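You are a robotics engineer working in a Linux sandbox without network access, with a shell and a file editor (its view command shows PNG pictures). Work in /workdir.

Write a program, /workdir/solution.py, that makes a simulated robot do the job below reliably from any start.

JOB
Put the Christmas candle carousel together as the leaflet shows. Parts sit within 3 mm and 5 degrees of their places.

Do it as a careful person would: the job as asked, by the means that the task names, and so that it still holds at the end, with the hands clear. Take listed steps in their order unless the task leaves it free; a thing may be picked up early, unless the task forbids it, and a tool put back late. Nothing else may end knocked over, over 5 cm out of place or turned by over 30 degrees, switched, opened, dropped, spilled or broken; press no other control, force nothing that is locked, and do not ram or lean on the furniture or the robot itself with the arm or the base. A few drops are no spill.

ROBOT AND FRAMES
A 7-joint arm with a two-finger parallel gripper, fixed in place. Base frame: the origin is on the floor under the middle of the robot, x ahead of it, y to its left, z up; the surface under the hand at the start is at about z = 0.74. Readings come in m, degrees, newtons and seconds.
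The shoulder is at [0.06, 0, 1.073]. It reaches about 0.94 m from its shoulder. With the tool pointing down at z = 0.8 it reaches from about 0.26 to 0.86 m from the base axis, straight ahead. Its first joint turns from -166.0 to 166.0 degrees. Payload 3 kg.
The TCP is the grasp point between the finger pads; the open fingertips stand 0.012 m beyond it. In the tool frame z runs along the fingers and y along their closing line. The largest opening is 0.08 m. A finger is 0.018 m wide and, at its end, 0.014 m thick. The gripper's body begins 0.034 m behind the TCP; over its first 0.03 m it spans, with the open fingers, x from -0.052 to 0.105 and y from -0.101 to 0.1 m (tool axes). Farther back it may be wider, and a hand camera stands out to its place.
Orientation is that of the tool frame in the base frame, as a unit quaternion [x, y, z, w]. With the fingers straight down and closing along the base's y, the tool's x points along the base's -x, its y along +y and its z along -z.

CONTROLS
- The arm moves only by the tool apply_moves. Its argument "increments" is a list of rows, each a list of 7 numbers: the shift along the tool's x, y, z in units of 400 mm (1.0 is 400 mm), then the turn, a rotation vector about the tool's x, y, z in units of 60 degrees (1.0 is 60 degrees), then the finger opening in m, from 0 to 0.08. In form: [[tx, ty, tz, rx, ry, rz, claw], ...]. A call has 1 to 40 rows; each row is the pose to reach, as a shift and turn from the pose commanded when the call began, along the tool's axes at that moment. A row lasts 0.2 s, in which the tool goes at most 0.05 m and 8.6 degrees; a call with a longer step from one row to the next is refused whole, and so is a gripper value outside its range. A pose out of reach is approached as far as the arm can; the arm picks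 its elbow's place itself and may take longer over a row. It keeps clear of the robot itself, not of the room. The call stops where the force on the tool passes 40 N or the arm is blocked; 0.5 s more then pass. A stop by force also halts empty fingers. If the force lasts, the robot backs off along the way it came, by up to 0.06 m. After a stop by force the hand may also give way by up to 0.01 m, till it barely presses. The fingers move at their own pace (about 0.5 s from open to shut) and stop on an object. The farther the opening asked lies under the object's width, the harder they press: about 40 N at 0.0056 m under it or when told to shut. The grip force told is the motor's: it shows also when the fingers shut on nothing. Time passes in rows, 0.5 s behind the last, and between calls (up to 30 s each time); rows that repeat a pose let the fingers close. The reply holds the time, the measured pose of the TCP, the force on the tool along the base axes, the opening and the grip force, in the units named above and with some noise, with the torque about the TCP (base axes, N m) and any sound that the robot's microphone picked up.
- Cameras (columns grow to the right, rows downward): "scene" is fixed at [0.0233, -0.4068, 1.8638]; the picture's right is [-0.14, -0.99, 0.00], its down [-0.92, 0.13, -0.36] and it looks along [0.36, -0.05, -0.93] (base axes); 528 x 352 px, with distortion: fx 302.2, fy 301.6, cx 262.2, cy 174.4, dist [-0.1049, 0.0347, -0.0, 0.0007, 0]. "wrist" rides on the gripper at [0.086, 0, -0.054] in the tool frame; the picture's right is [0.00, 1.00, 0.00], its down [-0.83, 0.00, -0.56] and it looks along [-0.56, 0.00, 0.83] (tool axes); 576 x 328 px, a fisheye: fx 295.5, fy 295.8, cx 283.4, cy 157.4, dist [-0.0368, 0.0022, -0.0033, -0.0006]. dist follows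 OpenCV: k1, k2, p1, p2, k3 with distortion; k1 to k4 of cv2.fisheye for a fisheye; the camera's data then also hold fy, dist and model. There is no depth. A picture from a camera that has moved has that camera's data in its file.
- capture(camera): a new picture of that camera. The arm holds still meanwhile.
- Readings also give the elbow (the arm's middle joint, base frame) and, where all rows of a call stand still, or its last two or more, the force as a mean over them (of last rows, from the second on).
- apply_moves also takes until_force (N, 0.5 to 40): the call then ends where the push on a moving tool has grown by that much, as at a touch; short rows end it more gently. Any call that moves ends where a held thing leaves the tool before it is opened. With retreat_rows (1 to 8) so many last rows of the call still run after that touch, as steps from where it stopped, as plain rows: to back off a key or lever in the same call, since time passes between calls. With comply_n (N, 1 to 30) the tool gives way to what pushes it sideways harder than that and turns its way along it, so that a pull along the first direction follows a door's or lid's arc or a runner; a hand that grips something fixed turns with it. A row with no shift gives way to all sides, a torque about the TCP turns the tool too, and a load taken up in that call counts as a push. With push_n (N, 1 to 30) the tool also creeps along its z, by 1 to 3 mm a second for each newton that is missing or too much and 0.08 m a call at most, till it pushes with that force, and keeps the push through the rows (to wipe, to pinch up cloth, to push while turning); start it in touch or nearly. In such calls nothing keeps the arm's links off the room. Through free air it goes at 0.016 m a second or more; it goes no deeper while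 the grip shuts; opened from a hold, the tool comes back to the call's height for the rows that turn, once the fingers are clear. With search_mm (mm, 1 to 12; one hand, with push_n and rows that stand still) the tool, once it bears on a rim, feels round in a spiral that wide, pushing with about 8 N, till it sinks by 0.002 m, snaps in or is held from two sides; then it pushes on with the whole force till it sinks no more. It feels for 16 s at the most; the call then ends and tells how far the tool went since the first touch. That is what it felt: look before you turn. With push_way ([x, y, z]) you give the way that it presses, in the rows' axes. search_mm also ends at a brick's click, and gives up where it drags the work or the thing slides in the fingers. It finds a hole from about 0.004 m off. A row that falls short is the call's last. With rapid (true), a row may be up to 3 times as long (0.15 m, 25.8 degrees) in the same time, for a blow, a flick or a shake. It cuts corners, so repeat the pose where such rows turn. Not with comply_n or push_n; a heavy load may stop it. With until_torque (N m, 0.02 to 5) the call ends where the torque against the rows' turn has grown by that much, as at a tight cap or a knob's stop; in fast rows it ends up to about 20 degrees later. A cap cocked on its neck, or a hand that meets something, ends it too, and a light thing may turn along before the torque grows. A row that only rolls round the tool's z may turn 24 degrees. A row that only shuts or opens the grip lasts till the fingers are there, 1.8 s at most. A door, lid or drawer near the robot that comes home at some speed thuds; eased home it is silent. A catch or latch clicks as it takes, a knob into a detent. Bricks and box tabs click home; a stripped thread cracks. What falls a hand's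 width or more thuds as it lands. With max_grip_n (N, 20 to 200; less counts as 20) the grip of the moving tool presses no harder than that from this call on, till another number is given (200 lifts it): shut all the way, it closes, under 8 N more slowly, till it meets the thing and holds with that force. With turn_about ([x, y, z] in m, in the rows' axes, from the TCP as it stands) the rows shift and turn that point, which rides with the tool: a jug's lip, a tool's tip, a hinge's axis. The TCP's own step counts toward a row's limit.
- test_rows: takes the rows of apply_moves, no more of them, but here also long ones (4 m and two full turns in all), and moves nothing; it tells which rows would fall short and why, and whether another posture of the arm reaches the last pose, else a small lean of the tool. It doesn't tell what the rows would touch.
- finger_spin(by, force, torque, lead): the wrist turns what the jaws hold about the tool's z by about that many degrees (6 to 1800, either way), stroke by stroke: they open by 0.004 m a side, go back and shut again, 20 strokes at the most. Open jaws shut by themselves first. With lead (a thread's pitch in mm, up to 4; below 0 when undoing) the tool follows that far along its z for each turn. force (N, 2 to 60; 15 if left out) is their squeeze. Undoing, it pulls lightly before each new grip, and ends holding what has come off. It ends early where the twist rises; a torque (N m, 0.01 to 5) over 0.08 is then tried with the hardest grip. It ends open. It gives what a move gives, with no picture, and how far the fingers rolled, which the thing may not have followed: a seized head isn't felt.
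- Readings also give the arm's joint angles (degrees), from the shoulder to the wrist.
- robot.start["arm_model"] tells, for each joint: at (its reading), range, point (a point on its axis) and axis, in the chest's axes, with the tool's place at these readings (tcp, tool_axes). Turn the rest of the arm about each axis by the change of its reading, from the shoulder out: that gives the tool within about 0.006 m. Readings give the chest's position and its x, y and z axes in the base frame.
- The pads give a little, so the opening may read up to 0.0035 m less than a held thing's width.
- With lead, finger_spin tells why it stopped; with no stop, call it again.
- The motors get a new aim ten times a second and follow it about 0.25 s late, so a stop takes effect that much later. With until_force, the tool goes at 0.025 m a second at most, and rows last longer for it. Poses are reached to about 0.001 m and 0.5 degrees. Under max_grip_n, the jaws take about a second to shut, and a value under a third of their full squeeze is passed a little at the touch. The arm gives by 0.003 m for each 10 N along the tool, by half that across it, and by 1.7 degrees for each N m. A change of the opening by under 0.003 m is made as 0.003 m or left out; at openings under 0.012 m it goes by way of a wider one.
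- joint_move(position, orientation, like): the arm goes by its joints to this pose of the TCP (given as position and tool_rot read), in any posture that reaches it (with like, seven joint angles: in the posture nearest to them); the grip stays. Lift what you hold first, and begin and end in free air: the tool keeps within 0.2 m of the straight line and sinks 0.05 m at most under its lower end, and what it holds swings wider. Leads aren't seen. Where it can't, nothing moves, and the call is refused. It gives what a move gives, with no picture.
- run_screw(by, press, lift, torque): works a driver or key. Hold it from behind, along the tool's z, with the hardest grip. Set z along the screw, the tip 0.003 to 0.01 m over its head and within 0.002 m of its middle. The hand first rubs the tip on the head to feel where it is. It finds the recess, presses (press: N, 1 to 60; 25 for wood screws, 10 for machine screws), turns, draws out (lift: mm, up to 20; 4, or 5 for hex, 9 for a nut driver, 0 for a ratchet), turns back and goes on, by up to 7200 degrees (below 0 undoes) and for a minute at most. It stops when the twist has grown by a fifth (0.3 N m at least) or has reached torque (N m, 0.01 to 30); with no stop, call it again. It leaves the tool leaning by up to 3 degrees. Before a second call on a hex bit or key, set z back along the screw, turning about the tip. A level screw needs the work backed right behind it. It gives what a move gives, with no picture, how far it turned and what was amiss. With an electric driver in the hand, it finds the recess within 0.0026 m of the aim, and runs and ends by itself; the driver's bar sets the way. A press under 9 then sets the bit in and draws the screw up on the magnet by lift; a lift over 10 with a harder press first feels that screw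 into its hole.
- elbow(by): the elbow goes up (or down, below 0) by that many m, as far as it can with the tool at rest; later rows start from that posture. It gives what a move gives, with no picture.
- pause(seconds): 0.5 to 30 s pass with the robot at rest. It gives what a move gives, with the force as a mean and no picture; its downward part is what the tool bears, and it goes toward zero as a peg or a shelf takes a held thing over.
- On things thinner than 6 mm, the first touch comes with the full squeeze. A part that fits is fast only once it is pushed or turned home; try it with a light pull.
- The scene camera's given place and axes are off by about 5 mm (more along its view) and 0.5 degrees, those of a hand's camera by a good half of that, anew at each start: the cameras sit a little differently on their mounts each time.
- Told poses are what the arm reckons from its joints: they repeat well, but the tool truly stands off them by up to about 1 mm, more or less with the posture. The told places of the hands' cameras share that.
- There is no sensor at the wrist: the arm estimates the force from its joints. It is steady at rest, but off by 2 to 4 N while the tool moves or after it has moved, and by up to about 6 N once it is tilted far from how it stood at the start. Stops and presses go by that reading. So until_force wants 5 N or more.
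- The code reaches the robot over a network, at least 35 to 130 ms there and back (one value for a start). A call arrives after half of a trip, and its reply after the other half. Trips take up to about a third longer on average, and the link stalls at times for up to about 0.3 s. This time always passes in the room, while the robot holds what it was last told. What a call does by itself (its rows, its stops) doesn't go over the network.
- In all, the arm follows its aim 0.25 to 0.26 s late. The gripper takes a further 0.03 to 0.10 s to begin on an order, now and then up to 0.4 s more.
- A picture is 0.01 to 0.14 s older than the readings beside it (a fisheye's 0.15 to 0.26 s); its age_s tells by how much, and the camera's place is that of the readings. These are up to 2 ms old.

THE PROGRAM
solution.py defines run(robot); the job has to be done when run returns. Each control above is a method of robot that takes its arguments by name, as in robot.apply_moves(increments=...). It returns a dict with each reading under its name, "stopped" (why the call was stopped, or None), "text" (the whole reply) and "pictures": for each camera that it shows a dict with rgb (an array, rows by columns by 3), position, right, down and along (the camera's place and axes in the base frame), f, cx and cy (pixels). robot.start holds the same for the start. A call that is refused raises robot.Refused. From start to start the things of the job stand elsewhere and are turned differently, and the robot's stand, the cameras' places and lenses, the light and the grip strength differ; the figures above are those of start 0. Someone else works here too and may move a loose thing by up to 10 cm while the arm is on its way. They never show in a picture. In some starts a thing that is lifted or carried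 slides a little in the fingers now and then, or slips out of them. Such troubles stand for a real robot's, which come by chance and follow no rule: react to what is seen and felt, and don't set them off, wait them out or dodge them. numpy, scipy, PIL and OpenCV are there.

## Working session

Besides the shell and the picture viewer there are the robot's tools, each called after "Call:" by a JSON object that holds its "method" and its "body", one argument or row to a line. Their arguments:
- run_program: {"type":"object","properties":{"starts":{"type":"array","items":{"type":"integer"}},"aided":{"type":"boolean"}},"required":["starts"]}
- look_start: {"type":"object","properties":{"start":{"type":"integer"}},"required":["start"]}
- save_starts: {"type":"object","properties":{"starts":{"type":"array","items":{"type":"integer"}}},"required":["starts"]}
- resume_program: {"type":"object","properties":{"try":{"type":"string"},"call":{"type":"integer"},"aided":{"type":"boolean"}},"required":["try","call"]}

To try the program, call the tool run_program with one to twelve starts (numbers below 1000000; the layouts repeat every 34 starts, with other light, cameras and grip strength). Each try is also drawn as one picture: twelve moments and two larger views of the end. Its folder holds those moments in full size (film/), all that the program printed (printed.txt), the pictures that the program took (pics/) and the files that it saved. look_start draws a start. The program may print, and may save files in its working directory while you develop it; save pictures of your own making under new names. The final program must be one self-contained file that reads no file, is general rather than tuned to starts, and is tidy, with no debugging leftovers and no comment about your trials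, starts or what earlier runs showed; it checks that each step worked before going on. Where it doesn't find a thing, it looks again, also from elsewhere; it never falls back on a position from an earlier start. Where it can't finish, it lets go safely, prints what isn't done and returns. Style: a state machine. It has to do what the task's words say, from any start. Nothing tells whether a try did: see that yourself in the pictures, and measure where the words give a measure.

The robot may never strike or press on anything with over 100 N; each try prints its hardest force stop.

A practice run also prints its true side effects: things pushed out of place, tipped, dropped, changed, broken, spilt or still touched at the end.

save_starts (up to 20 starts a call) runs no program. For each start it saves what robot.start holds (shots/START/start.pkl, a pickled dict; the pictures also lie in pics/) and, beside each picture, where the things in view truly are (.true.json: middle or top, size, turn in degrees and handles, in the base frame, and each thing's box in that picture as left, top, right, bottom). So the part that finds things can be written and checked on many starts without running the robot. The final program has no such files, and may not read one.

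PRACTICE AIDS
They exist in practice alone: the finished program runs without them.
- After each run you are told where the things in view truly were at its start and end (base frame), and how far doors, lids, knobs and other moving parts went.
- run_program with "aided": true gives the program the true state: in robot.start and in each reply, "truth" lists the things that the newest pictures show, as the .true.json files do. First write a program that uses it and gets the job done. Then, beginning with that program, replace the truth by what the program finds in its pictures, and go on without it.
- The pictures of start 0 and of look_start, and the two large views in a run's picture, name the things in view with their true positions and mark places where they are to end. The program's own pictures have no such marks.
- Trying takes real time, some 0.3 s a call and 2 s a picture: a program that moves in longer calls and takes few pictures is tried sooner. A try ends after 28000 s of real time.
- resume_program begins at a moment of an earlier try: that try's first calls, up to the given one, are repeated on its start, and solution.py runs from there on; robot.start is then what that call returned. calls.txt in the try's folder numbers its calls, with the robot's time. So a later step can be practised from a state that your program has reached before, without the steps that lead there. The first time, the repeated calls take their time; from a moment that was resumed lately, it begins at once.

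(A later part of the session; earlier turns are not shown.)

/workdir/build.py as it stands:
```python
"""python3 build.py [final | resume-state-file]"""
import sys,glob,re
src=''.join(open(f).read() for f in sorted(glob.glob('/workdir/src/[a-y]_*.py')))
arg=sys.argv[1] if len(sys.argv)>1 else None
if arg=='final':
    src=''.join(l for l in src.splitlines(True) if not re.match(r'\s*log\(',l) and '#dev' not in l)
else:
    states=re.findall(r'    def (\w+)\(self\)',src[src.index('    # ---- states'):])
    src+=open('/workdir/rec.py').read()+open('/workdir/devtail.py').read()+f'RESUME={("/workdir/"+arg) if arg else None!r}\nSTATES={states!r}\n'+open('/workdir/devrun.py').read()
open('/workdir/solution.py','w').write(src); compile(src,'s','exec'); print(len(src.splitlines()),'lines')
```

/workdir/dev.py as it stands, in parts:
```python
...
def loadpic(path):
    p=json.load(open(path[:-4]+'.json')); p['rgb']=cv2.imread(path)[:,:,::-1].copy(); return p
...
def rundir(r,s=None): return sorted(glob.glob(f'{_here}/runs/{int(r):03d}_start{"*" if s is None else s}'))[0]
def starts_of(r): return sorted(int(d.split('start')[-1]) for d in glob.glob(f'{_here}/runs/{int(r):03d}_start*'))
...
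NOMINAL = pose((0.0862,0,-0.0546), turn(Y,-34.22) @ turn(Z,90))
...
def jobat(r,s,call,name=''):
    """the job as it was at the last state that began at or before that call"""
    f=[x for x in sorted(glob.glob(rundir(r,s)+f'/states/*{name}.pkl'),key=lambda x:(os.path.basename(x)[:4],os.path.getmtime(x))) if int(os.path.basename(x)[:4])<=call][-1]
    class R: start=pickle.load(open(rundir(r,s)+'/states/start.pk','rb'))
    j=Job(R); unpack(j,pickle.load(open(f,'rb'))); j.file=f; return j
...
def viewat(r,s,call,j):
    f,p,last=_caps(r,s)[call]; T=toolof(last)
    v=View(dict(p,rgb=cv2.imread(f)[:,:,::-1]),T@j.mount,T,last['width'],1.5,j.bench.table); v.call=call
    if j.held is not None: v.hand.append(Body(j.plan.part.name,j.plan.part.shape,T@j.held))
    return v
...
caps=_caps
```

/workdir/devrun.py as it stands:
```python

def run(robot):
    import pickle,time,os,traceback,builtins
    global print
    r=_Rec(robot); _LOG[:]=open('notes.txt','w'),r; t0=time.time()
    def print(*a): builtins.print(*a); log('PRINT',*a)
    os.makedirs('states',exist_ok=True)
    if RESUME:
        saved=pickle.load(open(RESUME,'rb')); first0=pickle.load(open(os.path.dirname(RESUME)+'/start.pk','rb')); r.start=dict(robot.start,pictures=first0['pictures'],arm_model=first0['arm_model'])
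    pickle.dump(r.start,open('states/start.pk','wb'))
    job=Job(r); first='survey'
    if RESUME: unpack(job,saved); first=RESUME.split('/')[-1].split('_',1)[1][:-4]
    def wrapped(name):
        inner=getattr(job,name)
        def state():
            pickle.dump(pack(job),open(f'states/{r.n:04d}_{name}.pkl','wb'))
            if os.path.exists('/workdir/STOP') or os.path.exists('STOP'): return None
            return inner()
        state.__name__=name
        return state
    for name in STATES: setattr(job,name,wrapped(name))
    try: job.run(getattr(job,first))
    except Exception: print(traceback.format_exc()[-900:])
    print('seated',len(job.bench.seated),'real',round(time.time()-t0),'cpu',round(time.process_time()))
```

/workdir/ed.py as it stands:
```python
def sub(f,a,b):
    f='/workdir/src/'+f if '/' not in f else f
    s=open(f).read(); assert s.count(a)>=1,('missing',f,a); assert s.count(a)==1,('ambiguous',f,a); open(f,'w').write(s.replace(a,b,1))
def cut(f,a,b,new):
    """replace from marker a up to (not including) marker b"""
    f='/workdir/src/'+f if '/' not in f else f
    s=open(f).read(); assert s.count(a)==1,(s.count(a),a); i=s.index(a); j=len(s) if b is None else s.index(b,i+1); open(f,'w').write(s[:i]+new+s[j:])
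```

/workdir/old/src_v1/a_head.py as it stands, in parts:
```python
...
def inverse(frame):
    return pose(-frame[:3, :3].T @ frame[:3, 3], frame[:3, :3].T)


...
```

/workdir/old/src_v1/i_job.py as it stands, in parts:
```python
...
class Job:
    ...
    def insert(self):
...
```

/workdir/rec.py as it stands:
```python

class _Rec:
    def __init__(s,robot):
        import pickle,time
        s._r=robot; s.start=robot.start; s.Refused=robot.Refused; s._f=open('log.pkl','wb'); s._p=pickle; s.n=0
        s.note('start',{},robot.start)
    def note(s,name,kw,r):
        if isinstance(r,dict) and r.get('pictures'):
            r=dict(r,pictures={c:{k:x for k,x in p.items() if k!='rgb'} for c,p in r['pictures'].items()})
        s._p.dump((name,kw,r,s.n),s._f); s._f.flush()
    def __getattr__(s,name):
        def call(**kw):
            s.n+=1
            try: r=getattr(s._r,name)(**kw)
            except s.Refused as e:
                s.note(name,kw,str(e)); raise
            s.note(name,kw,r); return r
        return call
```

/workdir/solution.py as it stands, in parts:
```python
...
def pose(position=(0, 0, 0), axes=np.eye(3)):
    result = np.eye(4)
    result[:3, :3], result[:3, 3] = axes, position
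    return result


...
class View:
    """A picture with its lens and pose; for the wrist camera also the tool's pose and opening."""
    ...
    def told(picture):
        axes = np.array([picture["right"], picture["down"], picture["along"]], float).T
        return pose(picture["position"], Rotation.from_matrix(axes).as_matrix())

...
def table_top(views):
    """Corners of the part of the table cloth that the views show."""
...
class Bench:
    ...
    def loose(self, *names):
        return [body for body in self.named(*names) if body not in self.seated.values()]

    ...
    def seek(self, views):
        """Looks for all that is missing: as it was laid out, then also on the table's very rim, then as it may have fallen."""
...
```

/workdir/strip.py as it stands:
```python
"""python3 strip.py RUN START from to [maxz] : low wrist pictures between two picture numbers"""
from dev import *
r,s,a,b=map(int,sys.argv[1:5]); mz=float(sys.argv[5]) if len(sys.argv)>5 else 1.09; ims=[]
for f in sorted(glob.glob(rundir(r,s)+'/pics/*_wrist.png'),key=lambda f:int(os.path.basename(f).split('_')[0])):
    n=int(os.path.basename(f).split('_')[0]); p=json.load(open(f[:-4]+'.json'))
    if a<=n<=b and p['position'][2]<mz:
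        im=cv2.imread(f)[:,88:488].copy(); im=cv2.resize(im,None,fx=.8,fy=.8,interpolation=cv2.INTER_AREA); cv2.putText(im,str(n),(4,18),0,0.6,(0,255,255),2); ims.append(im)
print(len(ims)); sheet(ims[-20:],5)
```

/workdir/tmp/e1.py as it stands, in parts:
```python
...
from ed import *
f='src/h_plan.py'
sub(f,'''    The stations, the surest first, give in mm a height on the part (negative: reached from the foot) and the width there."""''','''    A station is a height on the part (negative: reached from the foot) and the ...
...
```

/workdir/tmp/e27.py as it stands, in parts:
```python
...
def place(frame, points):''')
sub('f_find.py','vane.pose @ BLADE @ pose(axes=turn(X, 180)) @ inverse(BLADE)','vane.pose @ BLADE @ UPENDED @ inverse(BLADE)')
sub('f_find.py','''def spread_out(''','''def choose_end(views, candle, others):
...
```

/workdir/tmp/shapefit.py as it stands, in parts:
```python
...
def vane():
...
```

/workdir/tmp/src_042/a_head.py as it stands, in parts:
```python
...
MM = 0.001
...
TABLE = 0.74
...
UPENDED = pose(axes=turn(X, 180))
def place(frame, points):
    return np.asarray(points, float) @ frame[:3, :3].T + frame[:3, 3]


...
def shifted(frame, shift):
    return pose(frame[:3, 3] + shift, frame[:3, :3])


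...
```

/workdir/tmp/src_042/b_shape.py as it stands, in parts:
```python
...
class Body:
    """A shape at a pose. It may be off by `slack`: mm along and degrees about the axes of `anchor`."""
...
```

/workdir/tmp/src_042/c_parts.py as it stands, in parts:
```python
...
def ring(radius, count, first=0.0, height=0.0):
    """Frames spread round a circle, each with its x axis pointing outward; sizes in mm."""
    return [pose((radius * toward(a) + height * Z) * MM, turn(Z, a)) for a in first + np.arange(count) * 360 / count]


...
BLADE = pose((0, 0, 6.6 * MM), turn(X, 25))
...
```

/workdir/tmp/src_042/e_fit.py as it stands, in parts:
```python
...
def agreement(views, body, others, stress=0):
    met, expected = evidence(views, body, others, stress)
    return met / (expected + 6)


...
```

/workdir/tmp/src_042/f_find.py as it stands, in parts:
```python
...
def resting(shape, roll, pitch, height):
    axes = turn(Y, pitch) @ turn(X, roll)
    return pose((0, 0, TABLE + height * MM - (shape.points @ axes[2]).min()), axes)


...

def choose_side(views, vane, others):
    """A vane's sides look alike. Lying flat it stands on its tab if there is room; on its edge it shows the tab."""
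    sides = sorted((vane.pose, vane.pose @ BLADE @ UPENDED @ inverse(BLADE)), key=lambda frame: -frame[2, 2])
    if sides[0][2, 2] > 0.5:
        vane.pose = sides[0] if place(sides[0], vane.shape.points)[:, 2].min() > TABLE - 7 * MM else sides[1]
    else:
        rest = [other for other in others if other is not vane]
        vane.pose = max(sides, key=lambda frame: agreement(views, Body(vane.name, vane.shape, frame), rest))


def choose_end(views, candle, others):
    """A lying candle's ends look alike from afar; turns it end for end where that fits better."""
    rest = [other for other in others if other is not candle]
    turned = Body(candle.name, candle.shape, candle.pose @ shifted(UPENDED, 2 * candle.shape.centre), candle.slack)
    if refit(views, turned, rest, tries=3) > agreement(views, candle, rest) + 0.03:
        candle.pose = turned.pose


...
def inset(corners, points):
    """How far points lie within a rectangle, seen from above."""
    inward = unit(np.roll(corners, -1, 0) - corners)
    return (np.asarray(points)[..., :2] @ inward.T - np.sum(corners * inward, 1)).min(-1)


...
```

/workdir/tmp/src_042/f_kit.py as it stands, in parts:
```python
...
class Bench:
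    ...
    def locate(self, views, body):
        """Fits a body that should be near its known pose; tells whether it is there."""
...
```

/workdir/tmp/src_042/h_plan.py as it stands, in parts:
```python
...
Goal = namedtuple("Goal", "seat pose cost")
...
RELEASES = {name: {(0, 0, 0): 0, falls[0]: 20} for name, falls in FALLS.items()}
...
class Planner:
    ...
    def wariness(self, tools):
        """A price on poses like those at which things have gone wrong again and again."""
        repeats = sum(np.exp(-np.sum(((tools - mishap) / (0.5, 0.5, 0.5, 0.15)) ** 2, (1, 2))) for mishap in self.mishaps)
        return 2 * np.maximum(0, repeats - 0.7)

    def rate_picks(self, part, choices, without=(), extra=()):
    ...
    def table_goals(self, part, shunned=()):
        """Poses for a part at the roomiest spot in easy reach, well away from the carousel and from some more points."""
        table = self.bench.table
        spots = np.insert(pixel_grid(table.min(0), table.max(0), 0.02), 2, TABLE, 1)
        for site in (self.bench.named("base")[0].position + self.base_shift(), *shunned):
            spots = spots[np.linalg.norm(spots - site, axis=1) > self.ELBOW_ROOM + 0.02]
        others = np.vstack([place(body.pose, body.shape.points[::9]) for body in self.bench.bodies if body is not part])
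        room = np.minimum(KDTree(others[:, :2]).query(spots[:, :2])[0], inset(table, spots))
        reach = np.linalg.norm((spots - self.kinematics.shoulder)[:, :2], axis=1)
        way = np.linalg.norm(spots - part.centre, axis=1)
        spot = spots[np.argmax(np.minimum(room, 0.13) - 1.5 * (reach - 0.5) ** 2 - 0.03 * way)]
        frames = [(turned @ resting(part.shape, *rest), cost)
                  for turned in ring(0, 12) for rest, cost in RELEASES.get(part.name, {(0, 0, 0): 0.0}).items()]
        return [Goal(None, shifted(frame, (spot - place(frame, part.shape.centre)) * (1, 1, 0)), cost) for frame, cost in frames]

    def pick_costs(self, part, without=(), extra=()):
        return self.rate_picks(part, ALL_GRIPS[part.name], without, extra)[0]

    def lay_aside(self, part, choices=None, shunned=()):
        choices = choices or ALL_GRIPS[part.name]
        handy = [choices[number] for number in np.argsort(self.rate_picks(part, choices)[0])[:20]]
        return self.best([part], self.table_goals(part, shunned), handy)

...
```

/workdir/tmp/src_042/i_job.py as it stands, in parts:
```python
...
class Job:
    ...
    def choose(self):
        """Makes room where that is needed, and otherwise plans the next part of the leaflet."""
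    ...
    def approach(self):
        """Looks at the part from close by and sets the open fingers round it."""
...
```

```bash
cd /workdir && python3 - <<'E'
from ed import *
cut('f_find.py','def choose_side(','def choose_end(','''def choose_side(views, vane, others):
    """A vane's sides look alike. Lying flat it has its tab downward if there is room; on its edge it shows the tab."""
    sides = sorted((vane.pose, vane.pose @ BLADE @ UPENDED @ inverse(BLADE)), key=lambda frame: -frame[2, 2])
    tip = place(sides[0], -16 * MM * Z)
    if sides[0][2, 2] > 0.5 and inset(views[0].table, tip) > 0.01:
        vane.pose = sides[0] if tip[2] > TABLE - 6 * MM else sides[1]
    else:
        rest = [other for other in others if other is not vane]
        vane.pose = max(sides, key=lambda frame: agreement(views, Body("vane", vane.shape, frame), rest) + 0.05 * frame[2, 2])


''')
sub('h_plan.py','''        return 2 * np.maximum(0, repeats - 0.7)
''','''        excess = np.maximum(0, repeats - 0.7)
        return 2 * excess + excess ** 3
''')
E
cat > tmp/z15.py <<'E'
import sys; sys.path.insert(0,'/workdir')
from dev import *
eul=lambda f:Rotation.from_matrix(f[:3,:3]).as_euler('xyz',True).round()
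for r,s in ((31,140),(36,174),(25,38)):
    for l in open(rundir(r,s)+'/notes.txt'):
        if 'PLAN vane' in l: print('   ',l[:120].strip())
    for f in sorted(glob.glob(rundir(r,s)+'/states/*approach.pkl')):
        c=int(os.path.basename(f)[:4]); j=jobat(r,s,c,'approach'); v=j.plan.part
        if v.name=='vane' and inset(j.bench.table,v.position)<0.02:
            print(r,s,c,v.centre,eul(v.pose),inset(j.bench.table,v.position))
            far=[viewat(r,s,k,j) for k in sorted(caps(r,s))[:9]]; j.bench.locate(far,v); print(' far',v.centre,eul(v.pose))
            for k in [k for k in sorted(caps(r,s)) if k>c][:1]:
                j.bench.locate([viewat(r,s,k,j)],v); print(' near',v.centre,eul(v.pose))
            j.choose()
E
OMP_NUM_THREADS=1 python3 tmp/z15.py
```

```text
    29 PLAN vane [0.449 0.657 0.762] 4.08 TABLE [22.00 0.00 13.80] lean -0.00 roll 0.00 [59 53 0 71 1 60 10] [63 41 4 95 12
    58 PLAN vane [0.658 0.541 0.749] 6.04 TABLE [13.83 -6.22 19.93] lean 44.81 roll 0.00 [42 64 2 54 3 56 -13] [-7 30 9 114
    595 PLAN vane [0.408 0.692 0.762] 0.03 seat [22.00 0.00 13.80] lean -0.00 roll 0.00 [63 56 0 66 1 62 14] [43 28 0 91 0 6
    623 PLAN vane [0.367 0.727 0.762] 0.05 seat [22.00 0.00 13.80] lean -0.00 roll 0.00 [67 60 0 58 1 65 18] [47 19 0 104 -0
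    650 PLAN vane [0.669 0.060 0.747] 1.74 seat [22.00 0.00 13.80] lean -0.00 roll 19.32 [17 37 -5 102 -14 59 25] [47 25 -0
    679 PLAN vane [0.271 0.518 0.750] 2.18 seat [22.00 0.00 13.80] lean 9.99 roll 14.43 [67 41 2 95 5 68 94] [44 21 -0 100 -
    709 PLAN vane [0.222 0.470 0.747] 4.63 TABLE [14.09 -5.16 17.68] lean 24.97 roll 0.00 [64 22 6 128 15 38 35] [68 25 1 12
    739 PLAN vane [0.269 0.538 0.748] 2.07 seat [22.00 0.00 13.80] lean 9.99 roll 14.43 [86 30 -9 116 -24 47 36] [45 22 -3 1
    775 PLAN vane [0.165 0.857 0.747] 6.94 TABLE [22.00 0.00 14.80] lean -33.96 roll 20.00 [93 64 -11 64 -17 29 -168] [71 50
    807 PLAN vane [0.274 0.539 0.746] 3.89 seat [22.00 0.00 13.80] lean 9.99 roll 14.43 [86 45 -26 93 36 70 103] [87 31 -52
    29 PLAN vane [0.658 0.542 0.748] 5.95 TABLE [13.83 -6.22 19.93] lean 44.81 roll 0.00 [42 65 2 53 3 56 -12] [2 34 2 104 6
    58 PLAN vane [0.449 0.658 0.762] 4.13 TABLE [22.00 0.00 13.80] lean 9.99 roll 0.00 [60 47 -0 84 -1 43 12] [68 42 1 92 4
    529 PLAN vane [0.408 0.692 0.763] 0.03 seat [22.00 0.00 13.80] lean -0.00 roll 0.00 [63 56 0 66 1 62 14] [44 28 0 91 -0
    556 PLAN vane [0.367 0.728 0.763] 0.05 seat [22.00 0.00 13.80] lean -0.00 roll 0.00 [67 60 0 58 1 65 18] [46 19 0 105 -0
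    584 PLAN vane [0.267 0.531 0.749] 1.43 seat [22.00 0.00 13.80] lean 9.99 roll 14.43 [68 42 1 92 5 69 94] [45 23 -3 100 -
    613 PLAN vane [0.643 0.068 0.749] 2.22 seat [22.00 0.00 13.80] lean -0.00 roll 19.32 [25 26 -17 128 -36 26 -15] [35 16 8
    641 PLAN vane [0.222 0.470 0.748] 4.62 TABLE [14.09 -5.16 17.68] lean 24.97 roll 0.00 [64 22 6 128 15 38 35] [69 27 1 11
    671 PLAN vane [0.263 0.551 0.747] 2.06 seat [22.00 0.00 13.80] lean 9.99 roll 14.43 [86 32 -9 114 -23 48 36] [42 22 3 10
    699 PLAN vane [0.165 0.857 0.747] 6.95 TABLE [22.00 0.00 14.80] lean -33.96 roll 20.00 [93 64 -11 64 -17 29 -168] [63 50
    732 PLAN vane [0.270 0.549 0.749] 4.62 TABLE [14.09 -5.16 17.68] lean 24.97 roll 0.00 [60 32 7 111 15 39 58] [69 27 1 11
    761 PLAN vane [0.262 0.550 0.748] 2.27 seat [22.00 0.00 13.80] lean -0.00 roll 19.32 [81 34 -4 107 -13 57 28] [62 21 -25
36 174 613 [0.6431 0.068  0.7487] [-40.   8.  57.] 0.011354080523172383
locate vane [0.00 0.00 -1.35] [-0.05 1.96 0.00] 0.00
 far [0.6431 0.068  0.7487] [-40.   8.  57.]
locate vane [0.93 1.71 -1.57] [0.29 0.98 -0.38] 0.84
 near [0.6441 0.0697 0.7471] [-39.   8.  57.]
PLAN vane [0.644 0.070 0.747] 2.21 seat [22.00 0.00 13.80] lean -0.00 roll 19.32 [26 26 -17 128 -35 26 -15] [35 16 8 109 -2 57 -187]
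    28 PLAN vane [0.658 0.542 0.748] 6.19 TABLE [13.83 -6.22 19.93] lean 44.81 roll 0.00 [42 65 2 53 3 56 -12] [10 29 -0 113
    57 PLAN vane [0.449 0.658 0.761] 3.65 TABLE [22.00 0.00 13.80] lean 9.99 roll 0.00 [60 47 -0 84 -1 43 11] [93 38 -3 100
    530 PLAN vane [0.411 0.691 0.763] 0.03 seat [22.00 0.00 13.80] lean -0.00 roll 0.00 [63 56 0 66 1 62 14] [44 28 0 91 -0
    558 PLAN vane [0.369 0.726 0.763] 0.05 seat [22.00 0.00 13.80] lean -0.00 roll 0.00 [67 60 0 59 1 65 17] [46 18 0 106 -1
    587 PLAN vane [0.130 0.571 0.746] 1.18 seat [22.00 0.00 13.80] lean 9.99 roll 14.43 [91 39 -2 98 -8 65 65] [45 23 -2 100
    615 PLAN vane [0.587 0.107 0.752] 1.96 seat [22.00 0.00 13.80] lean -0.00 roll 7.00 [67 32 -46 149 14 -10 -73] [46 24 0
    656 PLAN vane [0.221 0.470 0.747] 4.62 TABLE [14.09 -5.16 17.68] lean 24.97 roll 0.00 [64 22 6 128 15 38 35] [69 27 1 11
    685 PLAN vane [0.269 0.549 0.748] 2.18 seat [22.00 0.00 15.80] lean 9.99 roll 14.43 [86 32 -9 114 -23 48 35] [63 23 -23
    714 PLAN vane [0.165 0.856 0.748] 6.99 TABLE [22.00 0.00 14.80] lean -33.96 roll 20.00 [93 64 -11 64 -17 29 -167] [79 48
    746 PLAN vane [0.274 0.552 0.748] 2.75 seat [22.00 0.00 13.80] lean 9.99 roll 14.43 [69 46 -1 85 8 72 95] [22 23 24 100
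25 38 587 [0.13   0.5708 0.7465] [-41.   8.  25.] 0.005952525411825449
locate vane [24.36 6.21 -1.38] [-10.25 6.88 -4.28] 0.05
 far [0.13   0.5708 0.7465] [-41.   8.  25.]
locate vane [-1.25 -0.54 1.80] [1.23 1.19 -0.51] 0.81
 near [0.1288 0.5703 0.7483] [-39.   8.  24.]
PLAN vane [0.129 0.570 0.748] 1.18 seat [22.00 0.00 13.80] lean 9.99 roll 14.43 [91 39 -2 98 -8 66 66] [45 23 -2 100 -9 50 48]
25 38 615 [0.5869 0.1072 0.7517] [-34.  13.  85.] 0.010007547133347894
locate vane [-3.75 7.49 -0.81] [-2.62 -0.07 1.03] 0.01
 far [0.5869 0.1072 0.7517] [-34.  13.  85.]
locate vane [0.60 -0.66 -0.10] [2.26 -3.76 0.93] 0.74
 near [0.5875 0.1065 0.7516] [-38.  10.  85.]
PLAN vane [0.587 0.107 0.752] 2.25 seat [22.00 0.00 15.80] lean 9.99 roll 14.43 [38 22 -23 149 12 -11 -82] [42 23 3 99 10 58 -82]
```

```bash
cd /workdir && cat > tmp/z16.py <<'E'
"""lay-aside plans of old runs, planned anew"""
import sys; sys.path.insert(0,'/workdir')
from dev import *
import dev
from multiprocessing import Pool
dev.log=lambda *a:None
def one(a):
    r,s,c=a; j=jobat(r,s,c,'approach'); v=j.plan.part
    if v not in j.bench.bodies: return None
    p=j.planner.lay_aside(v); pts=place(p.goal,v.shape.points)
    others=np.vstack([place(b.pose,b.shape.points[::3]) for b in j.bench.bodies if b is not v])
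    return (s,c,v.name,p.cost,inset(j.bench.table,pts).min()/MM,KDTree(others[:,:2]).query(pts[:,:2])[0].min()/MM,np.linalg.norm(pts.mean(0)[:2]-(0.06,0)))
A=[]
for r in (23,24,25,28,31):
  for s in starts_of(r):
    for l in open(rundir(r,s)+'/notes.txt'):
        w=l.split()
        if len(w)>2 and w[1]=='PLAN' and 'TABLE' in l and int(w[0])<200: A.append((r,s,int(w[0])))
with Pool(2) as p: R=[x for x in p.map(one,A) if x]
a=np.array([x[3:] for x in R]); print(len(a),'inf',np.isinf(a[:,0]).sum()); a=a[np.isfinite(a[:,0])]
for n,k in (('cost',0),('rim',1),('gap',2),('reach',3)): print(n,np.percentile(a[:,k],[0,5,25,50,75,95,100]).round(2))
print([(x[0],x[1],x[2],*map(int,x[4:6])) for x in R if np.isfinite(x[3]) and (x[4]<25 or x[5]<12)])
E
export OMP_NUM_THREADS=1; python3 tmp/z16.py; python3 - <<'E'
from ed import *
cut('h_plan.py','''        room = np.minimum(KDTree(others''','''    def pick_costs(''','''        neighbours = KDTree(others[:, :2])

        def room(points):
            return np.minimum(neighbours.query(points[:, :2])[0], inset(table, points) - 0.02)

        reach = np.linalg.norm((spots - self.kinematics.shoulder)[:, :2], axis=1)
        way = np.linalg.norm(spots - part.centre, axis=1)
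        worth = np.minimum(room(spots), 0.13) + 2 * np.minimum(room(spots), 0.065)
        spot, goals = spots[np.argmax(worth - 1.5 * (reach - 0.5) ** 2 - 0.03 * way)], []
        for turned, (rest, cost) in itertools.product(ring(0, 12), RELEASES.get(part.name, {(0, 0, 0): 0.0}).items()):
            frame = turned @ resting(part.shape, *rest)
            frame = shifted(frame, (spot - place(frame, part.shape.centre)) * (1, 1, 0))
            goals.append(Goal(None, frame, cost + 150 * max(0, 0.015 - room(place(frame, part.shape.points[::9])).min())))
        return goals

''')
E
python3 tmp/z16.py; python3 strip.py 42 208 30 125 1.0
```

```text
63 inf 0
cost [0.03 0.04 0.27 0.83 1.12 3.23 4.25]
rim [ -4.93  15.96  65.81  79.93 100.47 129.01 136.4 ]
gap [  0.04  12.76  45.15  72.62  87.44 112.29 131.95]
reach [0.42 0.45 0.52 0.58 0.61 0.66 0.7 ]
[(38, 28, 'vane', 9, 9), (38, 57, 'vane', -4, 0), (52, 58, 'vane', 115, 10), (67, 28, 'vane', 6, 33), (67, 57, 'vane', 15, 20), (140, 29, 'vane', 93, 11), (148, 29, 'vane', 23, 42)]
63 inf 0
cost [0.03 0.04 0.27 0.91 1.15 3.23 4.25]
rim [ 31.85  42.56  83.25  99.17 118.64 149.27 177.68]
gap [ 14.91  21.92  42.6   64.51  82.59 107.59 123.18]
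reach [0.43 0.46 0.53 0.6  0.64 0.67 0.69]
[]
11
```

View /workdir/tmp/a.png

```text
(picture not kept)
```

```bash
cd /workdir && cat > tmp/z17.py <<'E'
import sys; sys.path.insert(0,'/workdir')
from dev import *
eul=lambda f:Rotation.from_matrix(f[:3,:3]).as_euler('xyz',True).round()
j=jobat(36,174,699,'choose'); d=rundir(42,208)
def vw(k):
    p=loadpic(f'{d}/pics/{k:03d}_wrist.png'); T=View.told(p)@inverse(NOMINAL); return View(p,T@NOMINAL,T,0.02,4,j.bench.table)
ks=sorted(int(os.path.basename(f).split('_')[0]) for f in glob.glob(d+'/pics/*_wrist.png'))
far=[vw(k) for k in ks if 857<k<898]; j.bench.table=table_top(far)
for v in far: v.table=j.bench.table
for b in j.bench.loose('vane'): j.bench.bodies.remove(b)
j.bench.seek(far); v=j.bench.loose('vane')[0]; print(v.centre,eul(v.pose),inset(j.bench.table,v.position)); j.choose()
j.bench.locate([vw(807)],v); print(v.centre,eul(v.pose)); j.choose()
v.pose=v.pose@BLADE@UPENDED@inverse(BLADE); j.bench.locate([vw(807)],v); print(v.centre,eul(v.pose)); j.choose()
E
OMP_NUM_THREADS=1 python3 tmp/z17.py 2>&1 | tail -14; python3 build.py final && cp solution.py tmp/solution_043.py && rm -rf tmp/src_043 && cp -r src tmp/src_043 && grep -nE "^\s*log\(|#dev|notes|SKIP" solution.py; awk 'length>130' solution.py
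```

```text
[0.1463 0.5317 0.7423] [-7.  0. 38.] -0.004127574059386685
PLAN vane [0.146 0.532 0.742] 1.83 seat [22.00 0.00 15.80] lean -9.99 roll 0.00 [82 26 1 123 3 44 43] [47 18 -10 107 14 54 99]
locate vane [0.98 1.45 0.21] [0.29 -0.53 0.63] 0.75
[0.1473 0.5331 0.7425] [-7. -0. 39.]
PLAN vane [0.147 0.533 0.742] 1.83 seat [22.00 0.00 15.80] lean -9.99 roll 0.00 [82 26 1 123 2 43 43] [47 18 -10 107 14 54 99]
locate vane [-0.465 0.754 0.902] [-0.96 0.23 -0.70] 0.60
[0.1467 0.5337 0.7434] [-8.  0. 38.]
PLAN vane [0.147 0.534 0.743] 1.80 seat [22.00 0.00 13.80] lean -0.00 roll 0.00 [87 24 -3 127 -7 35 52] [67 22 -30 104 11 58 102]
2121 lines
```

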